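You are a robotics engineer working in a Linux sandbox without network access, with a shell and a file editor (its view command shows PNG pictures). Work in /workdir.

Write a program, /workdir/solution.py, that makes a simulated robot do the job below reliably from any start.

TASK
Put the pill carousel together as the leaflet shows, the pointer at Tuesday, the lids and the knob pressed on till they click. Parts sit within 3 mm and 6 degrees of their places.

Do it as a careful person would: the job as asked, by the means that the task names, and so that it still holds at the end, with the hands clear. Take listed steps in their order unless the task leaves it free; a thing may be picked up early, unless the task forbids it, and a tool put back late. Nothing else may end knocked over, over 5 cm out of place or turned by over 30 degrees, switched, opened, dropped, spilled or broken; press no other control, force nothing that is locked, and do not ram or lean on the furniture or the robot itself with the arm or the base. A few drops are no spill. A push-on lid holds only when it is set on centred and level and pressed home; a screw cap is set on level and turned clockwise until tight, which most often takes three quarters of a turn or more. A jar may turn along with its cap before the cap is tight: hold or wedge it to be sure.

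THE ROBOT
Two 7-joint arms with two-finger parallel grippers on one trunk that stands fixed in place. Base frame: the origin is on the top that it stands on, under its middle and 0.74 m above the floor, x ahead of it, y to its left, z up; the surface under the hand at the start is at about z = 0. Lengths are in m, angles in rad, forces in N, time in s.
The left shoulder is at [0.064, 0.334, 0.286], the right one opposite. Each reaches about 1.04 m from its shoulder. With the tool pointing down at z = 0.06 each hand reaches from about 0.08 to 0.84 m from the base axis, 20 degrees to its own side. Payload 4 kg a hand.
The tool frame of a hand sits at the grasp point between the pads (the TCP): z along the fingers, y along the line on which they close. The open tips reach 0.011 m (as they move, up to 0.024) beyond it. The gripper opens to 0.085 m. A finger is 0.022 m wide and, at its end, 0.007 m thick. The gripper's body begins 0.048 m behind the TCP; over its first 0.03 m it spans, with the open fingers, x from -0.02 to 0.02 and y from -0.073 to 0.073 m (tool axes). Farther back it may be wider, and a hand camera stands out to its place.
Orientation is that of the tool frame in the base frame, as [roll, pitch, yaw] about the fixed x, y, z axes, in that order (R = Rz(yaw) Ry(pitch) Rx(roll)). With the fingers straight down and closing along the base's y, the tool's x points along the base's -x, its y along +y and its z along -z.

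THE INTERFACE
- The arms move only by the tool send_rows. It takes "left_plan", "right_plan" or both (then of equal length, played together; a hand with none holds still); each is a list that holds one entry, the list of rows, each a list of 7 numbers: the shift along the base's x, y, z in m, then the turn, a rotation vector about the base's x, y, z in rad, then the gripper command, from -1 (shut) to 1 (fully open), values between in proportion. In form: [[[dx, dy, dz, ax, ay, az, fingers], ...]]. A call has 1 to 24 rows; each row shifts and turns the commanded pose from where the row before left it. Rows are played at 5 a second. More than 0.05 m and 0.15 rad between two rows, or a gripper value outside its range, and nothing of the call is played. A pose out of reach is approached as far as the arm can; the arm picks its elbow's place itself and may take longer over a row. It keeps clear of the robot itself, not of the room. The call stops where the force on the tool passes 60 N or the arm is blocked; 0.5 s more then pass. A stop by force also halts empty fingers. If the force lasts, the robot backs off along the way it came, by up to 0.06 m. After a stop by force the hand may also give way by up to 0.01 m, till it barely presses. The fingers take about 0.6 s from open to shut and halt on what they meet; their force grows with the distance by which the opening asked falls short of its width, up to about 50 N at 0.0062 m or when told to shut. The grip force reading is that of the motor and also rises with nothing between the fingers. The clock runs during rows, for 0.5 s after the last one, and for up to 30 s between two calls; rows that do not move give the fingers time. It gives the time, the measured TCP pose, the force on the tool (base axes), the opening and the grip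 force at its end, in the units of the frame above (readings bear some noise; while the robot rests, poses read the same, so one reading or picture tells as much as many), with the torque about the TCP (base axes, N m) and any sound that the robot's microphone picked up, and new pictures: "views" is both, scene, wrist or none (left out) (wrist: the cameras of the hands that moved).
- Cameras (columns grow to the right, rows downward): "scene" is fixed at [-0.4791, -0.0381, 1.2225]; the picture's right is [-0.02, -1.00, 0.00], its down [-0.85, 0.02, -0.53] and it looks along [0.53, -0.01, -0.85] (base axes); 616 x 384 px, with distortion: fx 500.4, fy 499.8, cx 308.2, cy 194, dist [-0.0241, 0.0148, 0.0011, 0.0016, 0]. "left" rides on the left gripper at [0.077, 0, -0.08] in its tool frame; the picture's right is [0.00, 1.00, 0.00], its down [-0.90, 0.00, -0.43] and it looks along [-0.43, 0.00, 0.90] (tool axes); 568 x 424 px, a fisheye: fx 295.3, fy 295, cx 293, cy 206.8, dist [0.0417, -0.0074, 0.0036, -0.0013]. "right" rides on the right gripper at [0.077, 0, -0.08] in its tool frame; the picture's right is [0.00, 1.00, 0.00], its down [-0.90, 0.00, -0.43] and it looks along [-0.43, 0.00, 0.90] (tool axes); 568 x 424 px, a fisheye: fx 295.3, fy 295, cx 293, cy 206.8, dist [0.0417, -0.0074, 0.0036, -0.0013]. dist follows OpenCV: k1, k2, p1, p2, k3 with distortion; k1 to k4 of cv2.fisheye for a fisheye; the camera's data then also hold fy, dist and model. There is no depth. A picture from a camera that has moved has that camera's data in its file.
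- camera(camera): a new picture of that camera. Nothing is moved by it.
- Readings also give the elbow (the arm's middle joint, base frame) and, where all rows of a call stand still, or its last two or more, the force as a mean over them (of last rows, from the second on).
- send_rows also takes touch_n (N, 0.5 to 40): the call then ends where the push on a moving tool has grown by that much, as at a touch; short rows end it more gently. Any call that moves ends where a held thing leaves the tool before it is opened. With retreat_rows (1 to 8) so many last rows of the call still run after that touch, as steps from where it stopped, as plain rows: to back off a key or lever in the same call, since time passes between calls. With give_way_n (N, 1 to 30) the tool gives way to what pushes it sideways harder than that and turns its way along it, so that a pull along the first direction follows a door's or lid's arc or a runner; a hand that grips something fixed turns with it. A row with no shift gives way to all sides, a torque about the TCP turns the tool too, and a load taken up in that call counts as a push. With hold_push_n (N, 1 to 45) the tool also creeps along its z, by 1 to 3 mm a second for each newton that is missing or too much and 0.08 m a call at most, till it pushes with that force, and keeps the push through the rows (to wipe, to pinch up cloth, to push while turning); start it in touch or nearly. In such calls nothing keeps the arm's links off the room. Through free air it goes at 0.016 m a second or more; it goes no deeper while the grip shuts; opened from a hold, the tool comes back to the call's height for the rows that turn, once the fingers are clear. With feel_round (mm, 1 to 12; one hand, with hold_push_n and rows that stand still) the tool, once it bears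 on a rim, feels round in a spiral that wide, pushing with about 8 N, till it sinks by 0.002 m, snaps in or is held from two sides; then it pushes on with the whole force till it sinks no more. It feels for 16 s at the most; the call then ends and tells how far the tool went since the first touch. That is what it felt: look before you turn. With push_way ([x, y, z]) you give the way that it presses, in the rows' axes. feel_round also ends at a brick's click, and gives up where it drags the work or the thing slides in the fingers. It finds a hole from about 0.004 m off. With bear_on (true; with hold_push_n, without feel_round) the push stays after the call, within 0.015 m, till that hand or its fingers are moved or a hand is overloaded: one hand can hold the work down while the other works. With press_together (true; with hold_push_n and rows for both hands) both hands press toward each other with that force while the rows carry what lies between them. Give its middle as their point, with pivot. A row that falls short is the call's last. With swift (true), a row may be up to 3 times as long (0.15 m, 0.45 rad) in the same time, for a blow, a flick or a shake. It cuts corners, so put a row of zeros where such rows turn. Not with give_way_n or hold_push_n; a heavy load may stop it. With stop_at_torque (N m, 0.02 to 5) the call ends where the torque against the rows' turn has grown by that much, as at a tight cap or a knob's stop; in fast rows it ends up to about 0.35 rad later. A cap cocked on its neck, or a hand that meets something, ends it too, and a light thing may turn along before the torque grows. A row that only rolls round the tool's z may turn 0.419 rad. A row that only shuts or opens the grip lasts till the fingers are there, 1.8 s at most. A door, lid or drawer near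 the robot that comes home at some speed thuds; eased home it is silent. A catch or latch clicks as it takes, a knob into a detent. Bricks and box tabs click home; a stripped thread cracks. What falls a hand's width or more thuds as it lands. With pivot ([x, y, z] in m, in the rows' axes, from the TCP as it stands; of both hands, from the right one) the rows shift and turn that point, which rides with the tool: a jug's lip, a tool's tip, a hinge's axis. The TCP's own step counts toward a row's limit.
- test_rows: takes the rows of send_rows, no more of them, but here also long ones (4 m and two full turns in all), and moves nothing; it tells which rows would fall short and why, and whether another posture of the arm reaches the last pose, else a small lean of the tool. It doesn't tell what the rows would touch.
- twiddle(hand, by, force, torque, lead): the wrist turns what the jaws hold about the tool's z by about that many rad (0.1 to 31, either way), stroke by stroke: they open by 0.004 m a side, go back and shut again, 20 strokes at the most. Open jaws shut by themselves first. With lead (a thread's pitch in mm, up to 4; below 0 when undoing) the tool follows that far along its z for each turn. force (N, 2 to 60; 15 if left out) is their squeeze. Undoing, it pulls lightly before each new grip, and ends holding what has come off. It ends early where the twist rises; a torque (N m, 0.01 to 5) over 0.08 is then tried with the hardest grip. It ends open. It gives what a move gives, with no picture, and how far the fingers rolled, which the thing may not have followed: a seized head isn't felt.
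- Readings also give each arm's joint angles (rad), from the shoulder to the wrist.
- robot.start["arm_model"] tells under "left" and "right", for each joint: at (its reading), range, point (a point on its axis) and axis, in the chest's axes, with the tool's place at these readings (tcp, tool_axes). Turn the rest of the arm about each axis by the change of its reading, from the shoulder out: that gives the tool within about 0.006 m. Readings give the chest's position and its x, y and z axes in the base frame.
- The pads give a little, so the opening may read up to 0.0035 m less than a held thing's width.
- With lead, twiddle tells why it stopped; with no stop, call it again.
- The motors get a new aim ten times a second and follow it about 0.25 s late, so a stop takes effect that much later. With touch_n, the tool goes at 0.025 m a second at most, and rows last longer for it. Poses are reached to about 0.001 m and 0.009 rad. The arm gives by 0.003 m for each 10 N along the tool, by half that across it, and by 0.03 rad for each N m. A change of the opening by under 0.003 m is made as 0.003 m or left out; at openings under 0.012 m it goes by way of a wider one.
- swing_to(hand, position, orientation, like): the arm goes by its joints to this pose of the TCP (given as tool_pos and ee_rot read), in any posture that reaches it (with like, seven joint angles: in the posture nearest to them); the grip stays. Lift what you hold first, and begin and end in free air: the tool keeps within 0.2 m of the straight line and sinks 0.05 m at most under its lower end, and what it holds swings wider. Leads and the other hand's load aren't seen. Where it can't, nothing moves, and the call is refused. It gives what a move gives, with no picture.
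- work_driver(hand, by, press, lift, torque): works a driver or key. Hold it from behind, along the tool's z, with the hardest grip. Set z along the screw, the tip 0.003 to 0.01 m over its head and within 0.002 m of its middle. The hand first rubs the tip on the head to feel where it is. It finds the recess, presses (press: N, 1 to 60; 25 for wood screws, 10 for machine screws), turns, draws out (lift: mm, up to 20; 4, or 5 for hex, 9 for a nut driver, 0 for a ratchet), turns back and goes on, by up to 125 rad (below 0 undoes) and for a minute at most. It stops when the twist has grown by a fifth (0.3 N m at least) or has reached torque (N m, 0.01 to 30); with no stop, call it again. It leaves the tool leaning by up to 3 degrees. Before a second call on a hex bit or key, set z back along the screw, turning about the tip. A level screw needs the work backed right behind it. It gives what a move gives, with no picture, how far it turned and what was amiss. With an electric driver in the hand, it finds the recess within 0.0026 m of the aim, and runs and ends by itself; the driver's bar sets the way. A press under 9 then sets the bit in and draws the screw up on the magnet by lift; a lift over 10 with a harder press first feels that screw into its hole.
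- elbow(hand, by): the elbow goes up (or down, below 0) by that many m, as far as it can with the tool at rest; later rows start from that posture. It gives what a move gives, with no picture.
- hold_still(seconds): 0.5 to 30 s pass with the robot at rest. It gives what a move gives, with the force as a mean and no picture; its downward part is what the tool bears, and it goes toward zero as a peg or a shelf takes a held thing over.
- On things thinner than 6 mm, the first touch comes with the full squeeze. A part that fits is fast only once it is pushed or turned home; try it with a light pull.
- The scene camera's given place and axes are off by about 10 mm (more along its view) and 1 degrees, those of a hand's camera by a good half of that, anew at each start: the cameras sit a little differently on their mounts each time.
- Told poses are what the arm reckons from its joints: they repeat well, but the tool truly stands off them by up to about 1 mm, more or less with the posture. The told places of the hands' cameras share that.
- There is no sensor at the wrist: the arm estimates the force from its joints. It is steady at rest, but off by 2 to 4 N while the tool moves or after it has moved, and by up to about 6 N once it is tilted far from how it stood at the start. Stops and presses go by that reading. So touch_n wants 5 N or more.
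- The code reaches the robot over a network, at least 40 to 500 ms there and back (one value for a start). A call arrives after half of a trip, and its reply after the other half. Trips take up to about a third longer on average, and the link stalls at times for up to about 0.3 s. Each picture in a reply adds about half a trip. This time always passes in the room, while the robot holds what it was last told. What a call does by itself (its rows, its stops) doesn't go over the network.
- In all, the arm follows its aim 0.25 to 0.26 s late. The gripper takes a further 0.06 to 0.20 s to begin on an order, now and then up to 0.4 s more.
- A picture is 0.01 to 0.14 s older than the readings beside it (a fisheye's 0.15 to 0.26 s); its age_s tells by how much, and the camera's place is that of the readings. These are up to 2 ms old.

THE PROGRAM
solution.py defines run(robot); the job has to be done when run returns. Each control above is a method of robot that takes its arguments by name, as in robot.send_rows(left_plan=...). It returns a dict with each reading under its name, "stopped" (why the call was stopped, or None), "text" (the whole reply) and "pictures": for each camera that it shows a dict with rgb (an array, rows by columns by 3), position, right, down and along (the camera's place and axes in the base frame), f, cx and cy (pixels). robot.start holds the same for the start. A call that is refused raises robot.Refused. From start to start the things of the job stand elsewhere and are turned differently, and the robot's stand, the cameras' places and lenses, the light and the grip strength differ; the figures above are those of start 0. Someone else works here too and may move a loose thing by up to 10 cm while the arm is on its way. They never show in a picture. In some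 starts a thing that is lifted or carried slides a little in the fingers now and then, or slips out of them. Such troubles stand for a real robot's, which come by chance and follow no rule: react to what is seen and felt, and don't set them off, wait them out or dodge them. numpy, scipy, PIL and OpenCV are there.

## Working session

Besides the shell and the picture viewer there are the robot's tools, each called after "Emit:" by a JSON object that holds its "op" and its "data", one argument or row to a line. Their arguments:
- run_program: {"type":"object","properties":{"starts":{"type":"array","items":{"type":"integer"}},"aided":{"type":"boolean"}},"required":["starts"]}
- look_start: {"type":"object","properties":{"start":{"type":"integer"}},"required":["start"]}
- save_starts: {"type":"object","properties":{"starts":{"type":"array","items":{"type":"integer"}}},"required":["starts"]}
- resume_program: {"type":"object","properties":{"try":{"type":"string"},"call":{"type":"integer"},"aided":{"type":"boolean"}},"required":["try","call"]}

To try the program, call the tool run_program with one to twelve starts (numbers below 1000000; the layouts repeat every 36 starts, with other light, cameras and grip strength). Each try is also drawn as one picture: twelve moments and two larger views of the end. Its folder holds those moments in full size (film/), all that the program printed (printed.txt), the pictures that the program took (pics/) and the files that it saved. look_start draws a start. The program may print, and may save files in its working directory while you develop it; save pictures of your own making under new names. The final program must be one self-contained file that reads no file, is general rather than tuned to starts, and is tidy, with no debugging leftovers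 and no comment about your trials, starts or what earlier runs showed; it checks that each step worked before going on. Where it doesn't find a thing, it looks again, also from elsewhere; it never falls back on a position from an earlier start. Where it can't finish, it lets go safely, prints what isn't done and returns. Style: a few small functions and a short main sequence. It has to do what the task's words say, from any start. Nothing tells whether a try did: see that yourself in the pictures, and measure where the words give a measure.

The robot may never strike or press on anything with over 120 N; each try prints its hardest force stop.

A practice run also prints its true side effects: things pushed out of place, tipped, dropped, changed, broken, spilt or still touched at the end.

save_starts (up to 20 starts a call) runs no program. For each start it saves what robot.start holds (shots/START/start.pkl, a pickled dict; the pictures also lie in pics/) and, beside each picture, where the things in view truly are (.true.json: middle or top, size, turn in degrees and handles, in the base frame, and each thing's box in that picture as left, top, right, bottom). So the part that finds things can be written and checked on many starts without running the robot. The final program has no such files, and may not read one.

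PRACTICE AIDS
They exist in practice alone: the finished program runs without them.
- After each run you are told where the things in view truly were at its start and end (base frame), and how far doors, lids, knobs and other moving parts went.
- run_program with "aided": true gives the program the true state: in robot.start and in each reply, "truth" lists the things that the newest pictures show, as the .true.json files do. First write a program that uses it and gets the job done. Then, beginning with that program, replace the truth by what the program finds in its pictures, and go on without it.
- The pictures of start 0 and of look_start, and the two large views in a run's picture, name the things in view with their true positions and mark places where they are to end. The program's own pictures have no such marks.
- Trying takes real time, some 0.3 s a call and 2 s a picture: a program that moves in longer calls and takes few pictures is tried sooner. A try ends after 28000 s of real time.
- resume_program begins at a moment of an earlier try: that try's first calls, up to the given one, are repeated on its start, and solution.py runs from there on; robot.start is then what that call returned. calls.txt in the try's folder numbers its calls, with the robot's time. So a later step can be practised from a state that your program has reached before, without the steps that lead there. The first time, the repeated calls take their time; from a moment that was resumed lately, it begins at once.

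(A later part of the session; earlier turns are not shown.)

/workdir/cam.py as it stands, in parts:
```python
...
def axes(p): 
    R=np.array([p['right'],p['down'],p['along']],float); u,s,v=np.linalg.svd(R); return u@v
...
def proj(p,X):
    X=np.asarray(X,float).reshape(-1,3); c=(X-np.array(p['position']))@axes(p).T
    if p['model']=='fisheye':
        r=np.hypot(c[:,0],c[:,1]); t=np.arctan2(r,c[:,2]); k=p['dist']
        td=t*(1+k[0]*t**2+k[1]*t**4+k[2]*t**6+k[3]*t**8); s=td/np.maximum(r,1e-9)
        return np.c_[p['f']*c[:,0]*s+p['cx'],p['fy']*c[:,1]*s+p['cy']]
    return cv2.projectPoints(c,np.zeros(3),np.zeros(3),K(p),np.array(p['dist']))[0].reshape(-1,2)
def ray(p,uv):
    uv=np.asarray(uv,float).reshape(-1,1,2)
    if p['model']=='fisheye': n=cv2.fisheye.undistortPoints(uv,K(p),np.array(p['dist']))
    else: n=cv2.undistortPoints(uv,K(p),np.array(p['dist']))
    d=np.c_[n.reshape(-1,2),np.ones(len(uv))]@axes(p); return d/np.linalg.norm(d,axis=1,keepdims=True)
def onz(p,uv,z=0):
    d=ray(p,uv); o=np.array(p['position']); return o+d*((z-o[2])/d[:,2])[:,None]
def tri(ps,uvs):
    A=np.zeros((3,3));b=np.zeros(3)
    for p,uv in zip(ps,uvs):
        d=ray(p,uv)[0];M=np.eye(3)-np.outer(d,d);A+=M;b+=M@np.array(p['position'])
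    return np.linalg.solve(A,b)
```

View /workdir/v/a.png

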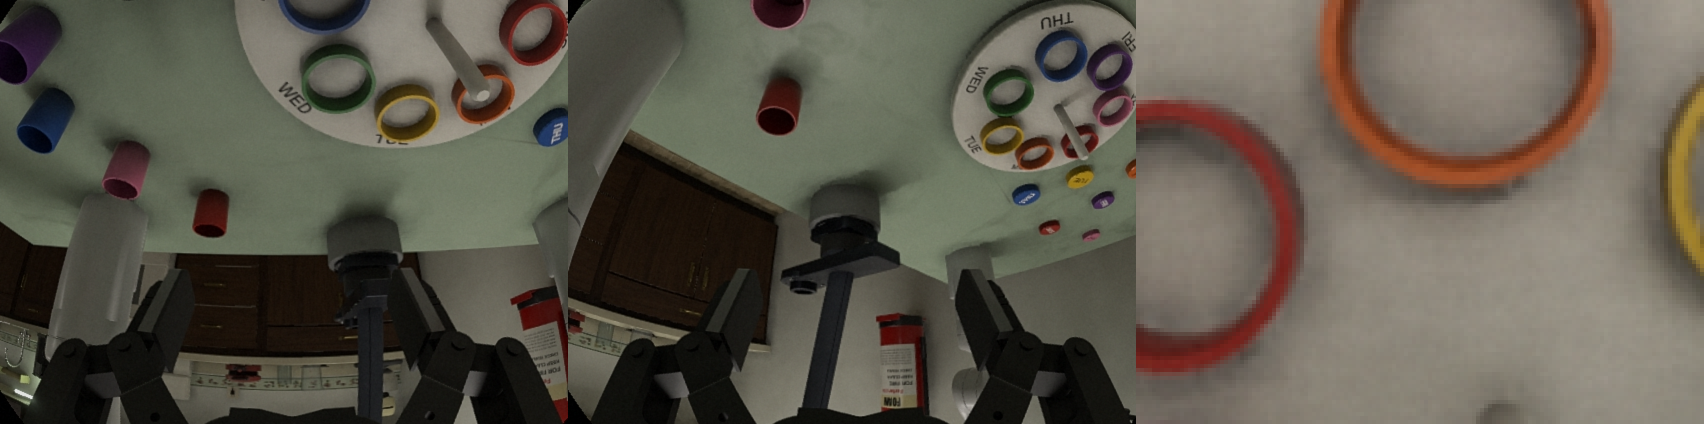

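```bash
cd /workdir
python3 - <<'E'
import pickle, cv2, numpy as np, json
from cam import *
np.set_printoptions(precision=2,suppress=True,linewidth=200)
S={}
tabs=[]
for s in range(36):
    d=pickle.load(open(f'shots/{s}/start.pkl','rb'))['pictures']
    T=json.load(open(f'shots/{s}/pics/000_scene.true.json'))['things']
    for c in('left','right'):
        p=d[c]; im=cv2.GaussianBlur(p['rgb'].astype(np.float32),(0,0),1)
        top=im[:230].reshape(-1,3)
        g=(top[:,1]>1.03*top[:,0])&(top[:,1]>1.05*top[:,2])&(top[:,1]<1.5*top[:,0])
        tab=np.median(top[g],0); tabs.append([s,g.mean(),*tab,tab[0]/tab[1],tab[2]/tab[1]])
        for t in T:
            P=np.array(t['centre'],float)
            if 'base' in t['name']: P[2]=.012; P[0]-=.025
            uv=proj(p,P)[0]
            if not(10<uv[0]<558 and 10<uv[1]<240): continue
            u,v=uv.round().astype(int); px=im[v-3:v+4,u-3:u+4].reshape(-1,3)
            S.setdefault(t['name'],[]).append(np.median(px,0)/tab)
tabs=np.array(tabs); print(np.percentile(tabs[:,1:],[0,5,50,95,100],axis=0))
for n,v in sorted(S.items()):
    v=np.array(v); w=v*[.88,1,.85]; hsv=cv2.cvtColor((w/3).astype(np.float32)[None],cv2.COLOR_RGB2HSV)[0]; hsv[:,2]*=3
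    h=hsv[:,0]; 
    if 'red' in n or 'pink' in n: h=(h+180)%360-180
    print(f'{n:16s}',len(v),'hue',np.percentile(h,[0,10,50,90,100]).round(),'sat',np.percentile(hsv[:,1],[0,10,50,90]),'val',np.percentile(hsv[:,2],[0,10,50,90,100]), np.median(v,0))
L=lambda n:pickle.load(open('runs/005_start5/'+n+'.pkl','rb'))['pictures']['left']
a,b=L('mast0'),L('mast1')
print('foot',onz(b,[[808-568,205],[880-568,210],[845-568,184]]).round(3))
np.set_printoptions(precision=3)
p=pickle.load(open('shots/0/start.pkl','rb'))['pictures']['scene']; print('table0',onz(p,[[63,235],[352,25],[560,148]]),onz(p,[[235,203],[330,116]]))
p=pickle.load(open('shots/10/start.pkl','rb'))['pictures']['scene']; print('table10',onz(p,[[125,73],[488,70],[528,326],[95,331]]),onz(p,[[254,140],[382,130]]))
for s,uvs in((14,[[467,208],[568,208],[589,222],[522,200],[570,0],[476,268],[542,270],[480,245]]),(25,[[613,215],[548,197],[550,250]])):
    p=pickle.load(open(f'shots/{s}/start.pkl','rb'))['pictures']['scene']; d=ray(p,uvs); o=p['position']; print(s,o+d*((0-o[1])/d[:,1])[:,None])
# leaflet lean from the close views
D='runs/004_start5/'; L=lambda n:pickle.load(open(D+n+'.pkl','rb'))['pictures']['left']
f=lambda u,v:[567-u/1.6,423-v/1.6]
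print('top right',tri([L('leaf9'),L('leaf8')],[f(548,241),f(840,941-678)]),'top left',ray(L('leaf6'),f(1047-909,248)),L('leaf6')['position'])
print('bot',onz(L('leaf0'),[f(116,584)]),onz(L('leaf1'),[f(1562-909,610)]))
E
```

```text
[[  0.01  80.08  93.71  57.55   0.85   0.61]
 [  0.26  91.99 102.84  80.02   0.88   0.75]
 [  0.7  110.94 121.46  96.55   0.91   0.81]
 [  0.8  134.78 148.99 123.24   0.96   0.86]
 [  0.84 145.07 161.68 134.49   0.97   0.87]]
black pointer    48 hue [ 71.  78.  97. 114. 357.] sat [0.04 0.06 0.1  0.14] val [0.23 0.25 0.36 0.59 0.86] [0.38 0.36 0.37]
blue lid         10 hue [218. 219. 220. 223. 230.] sat [0.18 0.2  0.37 0.63] val [1.   1.08 1.31 1.48 1.76] [0.99 1.02 1.54]
blue pill pot    41 hue [213. 217. 221. 227. 231.] sat [0.19 0.61 0.74 0.9 ] val [0.1  0.16 0.36 0.68 1.18] [0.1  0.18 0.43]
carousel base    34 hue [ 63.  70.  80.  91. 319.] sat [0.03 0.04 0.05 0.06] val [1.22 1.29 1.41 1.53 2.24] [1.57 1.41 1.58]
green lid        39 hue [ 80. 106. 112. 116. 118.] sat [0.01 0.17 0.25 0.5 ] val [0.49 0.62 0.88 1.12 1.42] [0.78 0.88 0.76]
green pill pot   35 hue [104. 113. 116. 118. 119.] sat [0.27 0.45 0.56 0.79] val [0.06 0.08 0.25 0.58 0.75] [0.12 0.25 0.12]
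grey column      40 hue [106. 130. 160. 189. 197.] sat [0.05 0.06 0.08 0.11] val [0.3  0.44 0.56 0.68 0.87] [0.59 0.56 0.64]
orange lid       65 hue [12. 20. 22. 23. 25.] sat [0.63 0.72 0.79 0.83] val [0.86 1.   1.17 1.37 2.02] [1.33 0.58 0.29]
orange pill pot  36 hue [ 9. 14. 19. 23. 24.] sat [0.67 0.82 0.89 0.98] val [0.25 0.34 0.51 1.   1.06] [0.57 0.19 0.07]
pink pill pot    34 hue [-23. -21. -18. -13. -12.] sat [0.18 0.4  0.48 0.63] val [0.21 0.38 0.56 0.95 1.1 ] [0.63 0.28 0.43]
purple lid       53 hue [264. 268. 273. 277. 287.] sat [0.04 0.08 0.19 0.47] val [0.43 0.79 1.07 1.25 2.15] [1.11 0.89 1.25]
purple pill pot  24 hue [259. 271. 275. 278. 282.] sat [0.24 0.43 0.59 0.77] val [0.12 0.19 0.31 0.55 0.82] [0.27 0.13 0.36]
red lid          14 hue [ 5.  6.  7. 11. 13.] sat [0.22 0.24 0.34 0.48] val [0.81 1.09 1.28 1.4  1.49] [1.45 0.91 1.  ]
red pill pot     34 hue [1. 2. 4. 6. 7.] sat [0.33 0.72 0.78 0.96] val [0.14 0.24 0.41 0.8  0.87] [0.46 0.14 0.13]
yellow lid       57 hue [29. 46. 48. 49. 49.] sat [0.44 0.49 0.76 0.8 ] val [0.76 1.1  1.3  1.48 2.17] [1.48 1.13 0.37]
yellow pill pot  37 hue [33. 38. 45. 49. 56.] sat [0.55 0.8  0.84 0.97] val [0.19 0.32 0.56 1.07 1.61] [0.64 0.44 0.09]
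foot [[-0.06  0.03  0.  ]
 [ 0.02 -0.05  0.  ]
 [ 0.03  0.03  0.  ]]
table0 [[ 0.173  0.626  0.   ]
 [ 1.025 -0.232  0.   ]
 [ 0.443 -0.833  0.   ]] [[ 0.266  0.155  0.   ]
 [ 0.586 -0.131  0.   ]]
table10 [[ 0.771  0.551  0.   ]
 [ 0.771 -0.668  0.   ]
 [-0.064 -0.674  0.   ]
 [-0.068  0.54   0.   ]] [[ 0.518  0.11   0.   ]
 [ 0.549 -0.299  0.   ]]
14 [[ 0.066  0.     0.103]
 [-0.084  0.     0.127]
 [-0.115  0.     0.11 ]
 [-0.018  0.     0.13 ]
 [-0.05   0.     0.427]
 [ 0.042  0.    -0.001]
 [-0.06   0.     0.019]
 [ 0.039  0.     0.042]]
25 [[-0.132  0.     0.089]
 [-0.025  0.     0.108]
 [-0.043  0.     0.005]]
top right [ 0.661 -0.128  0.267] top left [[ 0.782  0.58  -0.226]] [0.547 0.2   0.301]
bot [[0.516 0.295 0.   ]] [[ 0.513 -0.132  0.   ]]
```

```bash
cd /workdir
cat > geo.py <<'E'
import numpy as np, cv2, pickle, json
from scipy.spatial.transform import Rotation as Rot
from scipy.optimize import least_squares
from scipy.ndimage import map_coordinates
from cam import *
np.set_printoptions(precision=4,suppress=True,linewidth=200)
def corrected(p,m):
    A=axes(p); q=dict(p); q['position']=np.array(p['position'])+m[:3]@A
    A=Rot.from_rotvec(m[3:]).as_matrix()@A; q['right'],q['down'],q['along']=A; return q
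def circle(c,r,z,n=48):
    a=np.arange(n)*2*np.pi/n; N=np.c_[np.cos(a),np.sin(a),0*a]; return np.r_[c,z]+r*N,N
def edges(p,P,T,O,reach,colour):
    uv=proj(p,P); t=proj(p,P+1e-4*T)-uv; o=proj(p,P+1e-4*O)-uv
    n=np.c_[t[:,1],-t[:,0]]; n/=np.linalg.norm(n,axis=1,keepdims=True); n*=np.sign((n*o).sum(1))[:,None]
    s=np.arange(-reach-2,reach+2.01,.25); q=uv[:,None]+s[None,:,None]*n[:,None]
    im=p['rgb'].astype(np.float32)
    pr=np.stack([map_coordinates(im[...,k],[q[...,1],q[...,0]],order=1,cval=np.nan) for k in range(3)],-1)
    f=colour(pr); g=f[:,8:]-f[:,:-8]; g=np.nan_to_num(g); i=g.argmax(1); ok=(i>0)&(i<g.shape[1]-1)&(g.max(1)>6)
    return uv+s[4:-4][i][:,None]*n,n,ok
if __name__=='__main__':
    ps=[pickle.load(open(f'runs/005_start5/cal{i}.pkl','rb'))['pictures']['left'] for i in range(11)]
    # mount6, base x,y,yaw, R, ro, ri, z0, z1, rdisc, zdisc
    x=np.r_[np.zeros(6),.3,.02,np.pi,.064,.0225,.0195,.012,.024,.11,.011]
    def model(x,eye):
        out=[]
        for k in range(7):
            c=x[6:8]+x[9]*np.array([np.cos(x[8]-k*2*np.pi/7),np.sin(x[8]-k*2*np.pi/7)])
            for r,z,s,inner in((x[10],x[13],1,0),(x[10],x[12],-1,0),(x[11],x[13],1,1),(x[11],x[12],-1,1)):
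                P,N=circle(c,r,z); vis=((eye-P)*N).sum(1)>0
                keep=(vis==(s<0)) if not inner else (vis==(s>0))
                out.append((P,np.cross([0,0,1],N),(-N if inner else N)+[0,0,s],keep,np.zeros(len(P),int)))
        P,N=circle(x[6:8],x[14],x[15],120); out.append((P,np.cross([0,0,1],N),N+[0,0,1],((eye-P)*N).sum(1)<0,np.ones(len(P),int)))
        return [np.concatenate(a) for a in zip(*out)]
    for reach in(14,8,4,3,2,2):
        obs=[]
        for p in ps:
            q=corrected(p,x[:6]); P,T,O,keep,kind=model(x,q['position'])
            uv,n,ok=edges(q,P,T,O,reach,lambda c:c.min(-1)-.5*c.max(-1))
            uv2,n2,ok2=edges(q,P,T,O,reach,lambda c:-c.sum(-1)/3)
            uv[kind==1]=uv2[kind==1]; ok[kind==1]=ok2[kind==1]
            ok&=keep&(uv[:,1]<265); obs.append((uv,n,ok))
        def res(y):
            r=[]
            for j,(p,(uv,n,ok)) in enumerate(zip(ps,obs)):
                q=corrected(p,y[:6]); q['position']=q['position']+y[16+3*j:19+3*j]
                r.append(((proj(q,model(y,q['position'])[0][ok])-uv[ok])*n[ok]).sum(1))
            return np.r_[np.concatenate(r),y[16:]/.0002,(y[14]-.11)*1e5,(y[9:16]-x[9:16])*(1e5 if reach>5 else 0)]
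        s=least_squares(res,np.r_[x[:16],np.zeros(33)],loss='soft_l1',f_scale=.5,x_scale=.001,max_nfev=12); x=s.x
        print(reach,x[:16],np.median(abs(s.fun)))
    print(x[16:].reshape(-1,3)*1000)
    pickle.dump(x,open('cal5.pkl','wb'))
    q=corrected(ps[6],x[:6]); q['position']+=x[16+18:19+18]; P,T,O,keep,kind=model(x,q['position'])
    im=cv2.resize(q['rgb'][:300,120:480,::-1],None,fx=4,fy=4,interpolation=cv2.INTER_CUBIC)
    ax=np.vstack([circle(x[6:8],.005,z,16)[0] for z in(x[12],.075)]+[circle(x[6:8],.0035,.081,16)[0]])
    for u in proj(q,np.vstack([P[keep],ax])): cv2.circle(im,(int((u[0]-120+.5)*4),int((u[1]+.5)*4)),1,(255,255,0),-1)
    cv2.imwrite('v/a.png',im)
E
time python3 geo.py
```

```text
14 [ 0.0019 -0.0043 -0.0034 -0.001  -0.0018  0.0007  0.3012  0.0201  3.1405  0.0665  0.0218  0.0187  0.012   0.024   0.11    0.0109] 0.5839627930519575
8 [ 0.0011 -0.0046 -0.0035 -0.0019 -0.0064  0.0011  0.3013  0.0199  3.1397  0.0664  0.0221  0.019   0.012   0.024   0.11    0.0109] 0.34330988038288074
4 [ 0.0005 -0.0041 -0.0042 -0.0026 -0.0088  0.0001  0.3012  0.0199  3.1397  0.0665  0.0222  0.0191  0.0125  0.0248  0.11    0.012 ] 0.31009603402257757
3 [-0.0006 -0.0023 -0.0062 -0.0057 -0.0138  0.0024  0.3013  0.0199  3.1436  0.0664  0.0221  0.0191  0.0151  0.0274  0.11    0.0144] 0.298700179174167
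2 [-0.0004 -0.0026 -0.0058 -0.0051 -0.0125  0.      0.3013  0.0199  3.1408  0.0664  0.0221  0.0191  0.0146  0.027   0.11    0.0139] 0.2896832366908466
2 [-0.0004 -0.0026 -0.0058 -0.0051 -0.0126  0.      0.3013  0.0199  3.1408  0.0664  0.0221  0.0191  0.0146  0.0269  0.11    0.0139] 0.2795294051963981
[[ 0.0545  0.107  -0.1723]
 [-0.0067  0.018   0.0071]
 [ 0.1227 -0.1146 -0.0209]
 [ 0.1331 -0.1183 -0.1097]
 [-0.2328  0.102   0.15  ]
 [-0.0473  0.1947  0.0469]
 [-0.0294 -0.0342 -0.0565]
 [-0.0544 -0.2566  0.0126]
 [-0.0232 -0.0863  0.3784]
 [-0.0006  0.0705 -0.0657]
 [ 0.0375  0.036   0.0478]]
real	0m40.665s
user	0m44.649s
sys	0m0.205s
```

View /workdir/v/a.png

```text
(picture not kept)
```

```bash
cd /workdir
mkdir -p src; cat > src/p1.py <<'E'
"""Puts the pill carousel together: column, pots, lids, pointer and knob.

The hand cameras find the parts by colour and measure them by fitting their known
outlines. Each part is measured again in the fingers, in one picture with its seat,
and then set in by feel. Lengths are in m, angles in rad, all in the base frame.
"""
import copy
from collections import namedtuple

import cv2
import numpy as np
from scipy.optimize import least_squares
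from scipy.spatial.transform import Rotation

# ------------------------------------------------------------------ the kit

DAYS = ("yellow", "green", "blue", "purple", "pink", "red", "orange")  # clockwise from Tuesday
LEAFLET_ORDER = ("green", "yellow", "orange", "red", "pink", "purple", "blue")
HUES = {"red": (1, 10), "orange": (20, 10), "yellow": (47, 16), "green": (118, 28),
        "blue": (220, 22), "purple": (273, 26), "pink": (335, 15)}  # middle and half width, degrees
DISC_RADIUS, DISC_TOP, RING_CIRCLE, RING_TOP, AXLE_TOP = 0.110, 0.012, 0.0664, 0.024, 0.081
LEAFLET_HALF, LEAFLET_BACK, LEAFLET_TOP, WALL_BEHIND_LEAFLET = 0.213, 0.148, 0.267, 0.24
UP = np.array([0.0, 0.0, 1.0])

Prism = namedtuple("Prism", "points normals low high colour")
Kind = namedtuple("Kind", "radius height seat mouth grip")
KINDS = {  # seat: height of its foot when home; mouth: where it meets its seat; grip: height of the finger tips
    "column": Kind(0.012, 0.046, DISC_TOP, AXLE_TOP, 0.022),
    "pot": Kind(0.018, 0.042, DISC_TOP, RING_TOP, 0.020),
    "lid": Kind(0.0213, 0.012, 0.044, 0.054, 0.002),
    "pointer": Kind(0.015, 0.009, 0.058, AXLE_TOP, 0.0018),
    "knob": Kind(0.0155, 0.022, 0.068, AXLE_TOP, 0.008),
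}
ARROW = [(0.0125, -0.0083), (0.028, -0.0055), (0.028, -0.011), (0.047, 0.0),
         (0.028, 0.011), (0.028, 0.0055), (0.0125, 0.0083)]


def heading(angle):
    return np.stack([np.cos(angle), np.sin(angle), np.zeros_like(angle)], -1)


def wrap(angle):
    return (angle + np.pi) % (2 * np.pi) - np.pi


def spin(yaw, tilt=0.0):
    """Rotation by tilt about the y axis, then by yaw about the vertical."""
    return Rotation.from_euler("yz", np.stack(np.broadcast_arrays(tilt, yaw), -1)).as_matrix()


def circle(radius, low, high, colour, centre=(0, 0), hole=False, count=48):
    out = heading(np.arange(count) * 2 * np.pi / count)[:, :2]
    return Prism(centre + radius * out, -out if hole else out, low, high, colour)


def polygon(corners, low, high, colour):
    points, normals = [], []
    for a, b in zip(np.array(corners), np.array(corners[1:])):
        length = np.linalg.norm(b - a)
        along = np.arange(0.0015, length - 0.001, 0.0015) / length
        points += [a + t * (b - a) for t in along]
        normals += [np.array([b[1] - a[1], a[0] - b[0]]) / length] * len(along)
    return Prism(np.array(points), np.array(normals), low, high, colour)


def ring_offset(colour, yaw=0.0):
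    """From the base's middle to a ring, when Tuesday lies in the direction yaw."""
    return RING_CIRCLE * heading(yaw - DAYS.index(colour) * 2 * np.pi / 7)


def shape_of(kind, colour=None):
    """A thing as upright prisms, with the origin under its middle."""
    if kind == "base":
        rings = [circle(radius, DISC_TOP, RING_TOP, day, ring_offset(day)[:2], hole, 36)
                 for day in DAYS for radius, hole in ((0.0221, False), (0.0191, True))]
        return rings + [circle(DISC_RADIUS, 0, DISC_TOP, "white", count=120)]
    radius, height = KINDS[kind][:2]
    if kind == "knob":
        return [circle(radius, 0.012, height, colour), circle(0.010, 0, 0.012, colour)]
    if kind == "pointer":
        return [circle(radius, 0, height, colour), polygon(ARROW, 0, height, colour)]
    return [circle(radius, 0, height, colour)]


def corners_of(shape):
    return np.vstack([np.c_[p.points, np.full(len(p.points), z)] for p in shape for z in (p.low, p.high)])


def tip_reach(opening):
    """How far the finger tips reach beyond the TCP."""
    return np.sqrt(0.055 ** 2 - (opening / 2 - 0.007) ** 2) - 0.031


E
cat > src/p2.py <<'E'
# ------------------------------------------------------------------ seeing

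TABLE_RGB = np.float32([0.88, 1.0, 0.85])


def ramp(value, zero, one):
    return np.clip((value - zero) / (one - zero), 0, 1)


def likeness(rgb, colour):
    """From 0 to 1: how much balanced pixels look like the named colour."""
    flat = np.ascontiguousarray(rgb, np.float32).reshape(-1, 1, 3)
    hue, saturation, value = np.moveaxis(cv2.cvtColor(flat, cv2.COLOR_RGB2HSV).reshape(rgb.shape), -1, 0)
    if colour in HUES:
        middle, half = HUES[colour]
        return ramp(abs((hue - middle + 180) % 360 - 180), half + 3, half - 3) * ramp(saturation, 0.25, 0.4)
    green = (rgb[..., 1] - (rgb[..., 0] + rgb[..., 2]) / 2) / (value + 0.02)
    if colour == "table":
        return ramp(green, 0.06, 0.10) * ramp(saturation, 0.36, 0.28) * ramp(value, 0.3, 0.4)
    if colour == "black":
        return ramp(value, 0.5, 0.32) * ramp(saturation * value, 0.11, 0.06)
    neutral = ramp(green, 0.10, 0.06) * ramp(saturation, 0.3, 0.2)
    return neutral * (ramp(value, 1.2, 0.9) * ramp(value, 0.1, 0.2) if colour == "grey" else ramp(value, 0.5, 0.8))


class View:
    """A picture with its camera. Its colours are balanced on the table's."""

    def __init__(self, picture, tint=None, mount=np.zeros(6)):
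        self.picture = picture
        self.remount(mount)
        raw = picture["rgb"].astype(np.float32)
        self.size = np.array(raw.shape[1::-1])
        self.tint, level = self.table_colour(cv2.blur(raw, (5, 5))[2::4, 2::4].reshape(-1, 3) + 0.5, tint)
        self.rgb = raw / np.float32(self.tint * level) * TABLE_RGB
        self.smooth = cv2.GaussianBlur(self.rgb, (0, 0), 1.0)
        self.gripper = np.zeros(raw.shape[:2], np.uint8)
        self.masks = {}

    def remount(self, mount):
        """Corrects the camera's told place by a shift and a turn in its own axes."""
        u, _, v = np.linalg.svd([self.picture[k] for k in ("right", "down", "along")])
        self.eye = self.picture["position"] + mount[:3] @ u @ v
        self.axes = Rotation.from_rotvec(mount[3:]).as_matrix() @ u @ v
        return self

    def table_colour(self, samples, tint):
        ratios = samples / samples[:, 1:2]
        if tint is None:
            grid = np.stack(np.meshgrid(*(np.arange(2, n, 4) for n in self.size)), -1).reshape(-1, 2)
            x, y, _ = self.on_plane(grid, 0.0).T
            near = ratios[(x > 0.1) & (x < 0.55) & (abs(y) < 0.5) & (samples[:, 1] > 60)]
            greenness = -near.sum(1)
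            tint = np.median(near[greenness > np.median(greenness)], 0)
        for _ in range(3):
            alike = (abs(ratios / tint - 1).max(1) < 0.04) & (samples[:, 1] > 50)
            if alike.sum() < 200:
                return tint, 120.0
            tint = np.median(ratios[alike], 0)
        return tint, np.median(samples[alike, 1])

    def pixels(self, points):
        p, local = self.picture, (points - self.eye) @ self.axes.T
        off_axis = np.hypot(local[..., 0], local[..., 1]) + 1e-12
        if p["model"] == "fisheye":
            r, terms = np.arctan2(off_axis, local[..., 2]), p["dist"]
        else:
            r, terms = off_axis / np.maximum(local[..., 2], 1e-3), p["dist"][:2]
        r = np.minimum(r, 1.5)
        scale = r * np.polyval([*terms[::-1], 1], r * r) / off_axis
        return local[..., :2] * scale[..., None] * (p["f"], p["fy"]) + (p["cx"], p["cy"])

    def on_plane(self, pixels, height):
        p = self.picture
        lens = np.array([[p["f"], 0, p["cx"]], [0, p["fy"], p["cy"]], [0, 0, 1]])
        undo = cv2.fisheye.undistortPoints if p["model"] == "fisheye" else cv2.undistortPoints
        flat = undo(np.array(pixels, float).reshape(-1, 1, 2), lens, np.array(p["dist"], float))[:, 0]
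        rays = np.c_[flat, np.ones(len(flat))] @ self.axes
        return self.eye + rays * ((height - self.eye[2]) / np.minimum(rays[:, 2], -1e-3))[:, None]

    def mask(self, colour):
        if colour not in self.masks:
            self.masks[colour] = ((likeness(self.smooth, colour) > 0.5) & (self.gripper == 0)).astype(np.uint8)
        return self.masks[colour]

    def read(self, image, pixels, outside=0):
        """The image's values at these pixels."""
        at = np.round(pixels).astype(int)
        inside = ((at >= 0) & (at < self.size)).all(-1)
        return np.where(inside, image[at[..., 1] * inside, at[..., 0] * inside], outside)

    def shows(self, colour, points):
        return self.read(self.mask(colour), self.pixels(points))

    def hide_gripper(self, tcp, axes, opening):
        tip, pad = tip_reach(opening), opening / 2
        boxes = [(0.012, (pad - 0.0005, pad + 0.0085), (tip - 0.04, tip + 0.001)),
                 (0.009, (pad + 0.005, pad + 0.018), (tip - 0.04, tip - 0.006)),
                 (0.02, (pad - 0.002, pad + 0.035), (-0.06, tip - 0.037)), (0.04, (0, 0.075), (-0.08, -0.055))]
        for side in (-1, 1):
            for x, ys, zs in boxes:
                box = np.array([(a, side * b, c) for a in (-x, x) for b in ys for c in zs])
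                hull = cv2.convexHull(np.round(self.pixels(tcp + box @ axes.T)).astype(np.int32))
                cv2.fillConvexPoly(self.gripper, hull, 1)


def outline(prism, eye):
    """Points of a prism's silhouette, with the way it runs and the way out of it."""
    flat, normals = (np.c_[a, np.zeros(len(a))] for a in prism[:2])
    facing = ((eye - flat) * normals).sum(1) > 0
    rows = []
    for z, way in ((prism.high, 1), (prism.low, -1)):
        rim = facing != (way * (eye[2] - z) > 0)
        rows.append(np.hstack([flat + z * UP, np.cross(UP, normals), normals + way * UP])[rim])
    is_round = np.allclose(np.ptp(flat[:, 0]), np.ptp(flat[:, 1]), atol=1e-3)
    if is_round and np.dot(flat[0] - flat.mean(0), normals[0]) > 0:
        for i in np.flatnonzero(facing != np.roll(facing, 1)):
            for z in np.arange(prism.low + 0.002, prism.high - 0.001, 0.002):
                rows.append(np.r_[flat[i] + z * UP, UP, normals[i]][None])
    return np.hsplit(np.vstack(rows), 3)


def hidden(points, eye, solids):
    """Which points lie behind one of the upright cylinders (x, y, radius, low, high)."""
    solids = np.reshape(solids, (-1, 5))
    way = (eye - points) / np.linalg.norm(eye - points, axis=1, keepdims=True)
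    ray = (points[:, None] + way[:, None] * np.arange(0, 0.12, 0.003)[:, None])[:, :, None]
    across = np.hypot(ray[..., 0] - solids[:, 0], ray[..., 1] - solids[:, 1])
    return ((across < solids[:, 2]) & (ray[..., 2] > solids[:, 3]) & (ray[..., 2] < solids[:, 4])).any((1, 2))


def find_edges(view, prism, axes, origin, reach, solids):
    """Seeks a prism's outline within reach pixels: its points, the pixels found, their normals, which count."""
    local, run, out = outline(prism, (view.eye - origin) @ axes)
    points = local @ axes.T + origin
    at = view.pixels(points)
    run, out = (view.pixels(points + 1e-4 * way @ axes.T) - at for way in (run, out))
    normal = run[:, ::-1] * (1, -1) / (np.linalg.norm(run, axis=1, keepdims=True) + 1e-12)
    normal *= np.sign((normal * out).sum(1, keepdims=True))
    seen = ~hidden(points, view.eye, solids)
    for step in (-3, 3):
        seen &= view.read(view.gripper, at + step * normal, 1) == 0
    local, at, normal = local[seen], at[seen], normal[seen]
    if not seen.any():
        return local, at, normal, np.zeros(0, bool)
    steps = np.arange(-reach - 2.5, reach + 2.6, 0.5)
    probe = (at[:, None] + steps[:, None] * normal[:, None]).astype(np.float32)
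    profile = cv2.blur(cv2.remap(view.rgb, probe, None, cv2.INTER_LINEAR, borderMode=cv2.BORDER_REPLICATE), (3, 1))
    like = likeness(profile, prism.colour)
    contrast = np.linalg.norm(profile[:, 7:-3] - profile[:, 3:-7], axis=2)
    spill = 0.95 if prism.colour in HUES else 0.6
    score = np.minimum(contrast, 0.25) * like[:, :-10] * (1 - spill * like[:, 10:])
    best = (score * (1 - 0.4 * (steps[5:-5] / reach) ** 2)).argmax(1)
    weight = contrast ** 3 * (abs(np.arange(contrast.shape[1]) - best[:, None]) <= 3) + 1e-12
    shift = (weight * steps[5:-5]).sum(1) / weight.sum(1)
    return local, at + shift[:, None] * normal, normal, score.max(1) > 0.04


def fit(model, start, spread, solids=(), reaches=(8, 4, 2.5)):
    """Fits outlines to pictures. model(x) lists (view, shape, axes, origin); spread is the doubt in start.

    Returns x and the share of the visible outline that then lies on an edge."""
    x = start = np.array(start, float)
    for reach in reaches:
        marks = [[np.concatenate(column) for column in
                  zip(*(find_edges(view, prism, axes, origin, reach, solids) for prism in shape))]
                 for view, shape, axes, origin in model(x)]
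        total = sum(len(mark[0]) for mark in marks)
        if sum(mark[3].sum() for mark in marks) < 12:
            return start, 0.0

        def misses(offset):
            rows = [((view.pixels(local @ axes.T + origin) - at) * normal).sum(1)[good]
                    for (view, _, axes, origin), (local, at, normal, good) in zip(model(start + offset * spread), marks)]
            return np.concatenate(rows + [0.4 * offset] * 4)

        result = least_squares(misses, (x - start) / spread, loss="cauchy", f_scale=reach / 4, max_nfev=15)
        x = start + result.x * spread
    return x, (abs(result.fun[:-4 * len(x)]) < 1).sum() / total


def find_leaflet(views):
    """Place and turn (x, y, yaw) of the leaflet: paper inside its border, table outside."""
    slope = np.array([LEAFLET_BACK, 0, LEAFLET_TOP])
    slope /= np.linalg.norm(slope)
    border = [((0, y, 0), -slope) for y in np.linspace(-0.19, 0.19, 12)]
    border += [(slope * s + (0, side * LEAFLET_HALF, 0), (0, side, 0))
               for s in np.linspace(0.03, 0.2, 7) for side in (-1, 1)]
    border, out = np.moveaxis(np.array(border, float), 1, 0)
    best = np.array([0.5, 0.0, 0.0])
    for step, counts in ((0.02, (10, 18, 13)), (0.007, (4, 4, 4)), (0.003, (3, 3, 3))):
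        grid = np.stack(np.meshgrid(*(np.arange(-n, n + 1) for n in counts)), -1).reshape(-1, 3)
        poses = best + grid * step * np.array([1, 1, 4])
        turns = spin(poses[:, 2]).transpose(0, 2, 1)
        inner, outer = ((border + way * 1.2 * step * out) @ turns + (poses * (1, 1, 0))[:, None] for way in (-1, 1))
        votes = sum((view.shows("white", inner) & view.shows("table", outer)).sum(1) for view in views)
        best = poses[votes >= 0.97 * votes.max()].mean(0)
    return best


E
cat > t1.py <<'E'
exec(open('src/p1.py').read()+open('src/p2.py').read())
import pickle,time
np.set_printoptions(precision=3,suppress=True,linewidth=200)
ims=[];ms=[]
for s in range(36):
    d=pickle.load(open(f'shots/{s}/start.pkl','rb')); t=time.time()
    vs=[View(d['pictures'][c]) for c in('left','right','scene')]
    for v,h in zip(vs,('left','right')): v.hide_gripper(np.array(d[h+'_tool_pos']),Rotation.from_euler('xyz',d[h+'_ee_rot']).as_matrix(),d[h+'_width'])
    L=find_leaflet(vs); print(s,L,[v.tint[::2].round(2).tolist() for v in vs],round(time.time()-t,1))
    v=vs[2] if s!=28 else vs[0]; im=v.picture['rgb'][:,:,::-1].copy()
    C=np.array([[0,-LEAFLET_HALF,0],[0,LEAFLET_HALF,0],[LEAFLET_BACK,LEAFLET_HALF,LEAFLET_TOP],[LEAFLET_BACK,-LEAFLET_HALF,LEAFLET_TOP]])@spin(L[2]).T+L*(1,1,0)
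    cv2.polylines(im,[v.pixels(C).astype(np.int32)],True,(0,0,255),2); ims.append(cv2.resize(im,(246,154),interpolation=cv2.INTER_AREA))
cv2.imwrite('v/a.png',np.vstack([np.hstack(ims[i*6:i*6+6]) for i in range(6)]))
E
python3 t1.py
```

```text
0 [0.421 0.011 0.828] [[0.9100000262260437, 0.8299999833106995], [0.8999999761581421, 0.8199999928474426], [0.8999999761581421, 0.8399999737739563]] 0.5
1 [ 0.518 -0.     0.096] [[0.9700000286102295, 0.75], [0.8899999856948853, 0.800000011920929], [0.9200000166893005, 0.7799999713897705]] 0.5
2 [ 0.522  0.013 -0.04 ] [[0.8600000143051147, 0.8500000238418579], [0.9200000166893005, 0.8199999928474426], [0.9100000262260437, 0.8399999737739563]] 0.4
3 [ 0.457  0.066 -0.064] [[0.9100000262260437, 0.8199999928474426], [0.9100000262260437, 0.8299999833106995], [0.949999988079071, 0.8100000023841858]] 0.4
4 [ 0.484  0.156 -0.034] [[0.8799999952316284, 0.8600000143051147], [0.8799999952316284, 0.8399999737739563], [0.8700000047683716, 0.8700000047683716]] 0.4
5 [ 0.514  0.054 -0.007] [[0.9300000071525574, 0.8199999928474426], [0.8899999856948853, 0.8600000143051147], [0.9200000166893005, 0.8100000023841858]] 0.5
6 [ 0.507  0.023 -0.092] [[0.9100000262260437, 0.7900000214576721], [1.0099999904632568, 0.75], [0.9399999976158142, 0.7799999713897705]] 0.5
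7 [ 0.547  0.036 -0.042] [[0.9200000166893005, 0.8199999928474426], [0.9100000262260437, 0.8100000023841858], [0.9399999976158142, 0.800000011920929]] 0.5
8 [ 0.528 -0.113  0.056] [[0.8799999952316284, 0.8600000143051147], [0.8899999856948853, 0.8700000047683716], [0.9200000166893005, 0.8199999928474426]] 0.4
9 [ 0.5    0.053 -0.138] [[0.9100000262260437, 0.8399999737739563], [0.8899999856948853, 0.8500000238418579], [0.8899999856948853, 0.8600000143051147]] 0.4
10 [ 0.523 -0.104  0.102] [[0.9100000262260437, 0.8100000023841858], [0.9700000286102295, 0.7599999904632568], [0.9100000262260437, 0.8100000023841858]] 0.5
11 [ 0.543  0.001 -0.004] [[0.8799999952316284, 0.8299999833106995], [0.8799999952316284, 0.8299999833106995], [0.8500000238418579, 0.8399999737739563]] 0.5
12 [0.502 0.095 0.012] [[0.9200000166893005, 0.7900000214576721], [0.9100000262260437, 0.7900000214576721], [0.9200000166893005, 0.800000011920929]] 0.4
13 [0.517 0.017 0.052] [[0.9200000166893005, 0.8199999928474426], [0.9200000166893005, 0.8500000238418579], [0.9200000166893005, 0.7900000214576721]] 0.5
14 [0.486 0.02  0.013] [[0.8799999952316284, 0.8100000023841858], [0.8999999761581421, 0.8299999833106995], [0.9200000166893005, 0.800000011920929]] 0.5
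15 [ 0.497  0.034 -0.124] [[0.9200000166893005, 0.8100000023841858], [0.9300000071525574, 0.7699999809265137], [0.9100000262260437, 0.7799999713897705]] 0.5
16 [0.519 0.001 0.092] [[0.9399999976158142, 0.8199999928474426], [0.9300000071525574, 0.8100000023841858], [0.9200000166893005, 0.8100000023841858]] 0.4
17 [ 0.517  0.06  -0.09 ] [[0.9399999976158142, 0.8199999928474426], [0.9399999976158142, 0.800000011920929], [0.8799999952316284, 0.8600000143051147]] 0.4
18 [ 0.543 -0.114  0.088] [[0.9200000166893005, 0.7699999809265137], [0.9300000071525574, 0.7799999713897705], [0.9399999976158142, 0.800000011920929]] 0.5
19 [ 0.486  0.069 -0.134] [[0.9700000286102295, 0.7699999809265137], [0.8999999761581421, 0.8299999833106995], [0.9399999976158142, 0.8299999833106995]] 0.5
20 [ 0.517  0.147 -0.134] [[0.9300000071525574, 0.7900000214576721], [0.9100000262260437, 0.7900000214576721], [0.9399999976158142, 0.7799999713897705]] 0.5
21 [ 0.533  0.09  -0.104] [[0.9200000166893005, 0.8199999928474426], [0.8999999761581421, 0.8600000143051147], [0.9200000166893005, 0.8299999833106995]] 0.5
22 [ 0.49  -0.055  0.004] [[0.8899999856948853, 0.8100000023841858], [0.8799999952316284, 0.8399999737739563], [0.9200000166893005, 0.8199999928474426]] 0.5
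23 [ 0.544 -0.009 -0.018] [[0.9599999785423279, 0.800000011920929], [0.9300000071525574, 0.8100000023841858], [0.9599999785423279, 0.7900000214576721]] 0.5
24 [ 0.504  0.073 -0.032] [[0.9599999785423279, 0.7599999904632568], [0.949999988079071, 0.7599999904632568], [0.9200000166893005, 0.7900000214576721]] 0.5
25 [ 0.53  -0.015  0.019] [[0.949999988079071, 0.7699999809265137], [0.8899999856948853, 0.8199999928474426], [0.9300000071525574, 0.7900000214576721]] 0.5
26 [ 0.408 -0.028 -0.036] [[0.9300000071525574, 0.7799999713897705], [0.8999999761581421, 0.7699999809265137], [0.949999988079071, 0.7699999809265137]] 0.5
27 [ 0.517 -0.023  0.084] [[0.8799999952316284, 0.800000011920929], [0.8799999952316284, 0.7900000214576721], [0.9300000071525574, 0.800000011920929]] 0.5
28 [ 0.497 -0.028 -0.036] [[0.9100000262260437, 0.8100000023841858], [0.9399999976158142, 0.8100000023841858], [0.9399999976158142, 0.8299999833106995]] 0.5
29 [ 0.523  0.053 -0.016] [[0.9200000166893005, 0.7699999809265137], [0.9300000071525574, 0.7599999904632568], [0.949999988079071, 0.75]] 0.5
30 [ 0.525 -0.077  0.003] [[0.9599999785423279, 0.800000011920929], [0.9900000095367432, 0.800000011920929], [0.9200000166893005, 0.8199999928474426]] 0.5
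31 [0.404 0.06  0.068] [[0.9100000262260437, 0.7900000214576721], [0.8899999856948853, 0.7799999713897705], [0.9200000166893005, 0.7900000214576721]] 0.5
32 [ 0.523 -0.031 -0.04 ] [[0.8799999952316284, 0.8100000023841858], [0.8999999761581421, 0.7900000214576721], [0.8999999761581421, 0.800000011920929]] 0.5
33 [ 0.413  0.104 -0.014] [[0.9399999976158142, 0.8100000023841858], [0.9399999976158142, 0.7799999713897705], [0.9300000071525574, 0.800000011920929]] 0.5
34 [0.501 0.176 0.035] [[0.9800000190734863, 0.7400000095367432], [0.9700000286102295, 0.75], [0.9399999976158142, 0.7699999809265137]] 0.5
35 [ 0.496 -0.004  0.176] [[0.9399999976158142, 0.7599999904632568], [0.9200000166893005, 0.7900000214576721], [0.9200000166893005, 0.7799999713897705]] 0.5
```

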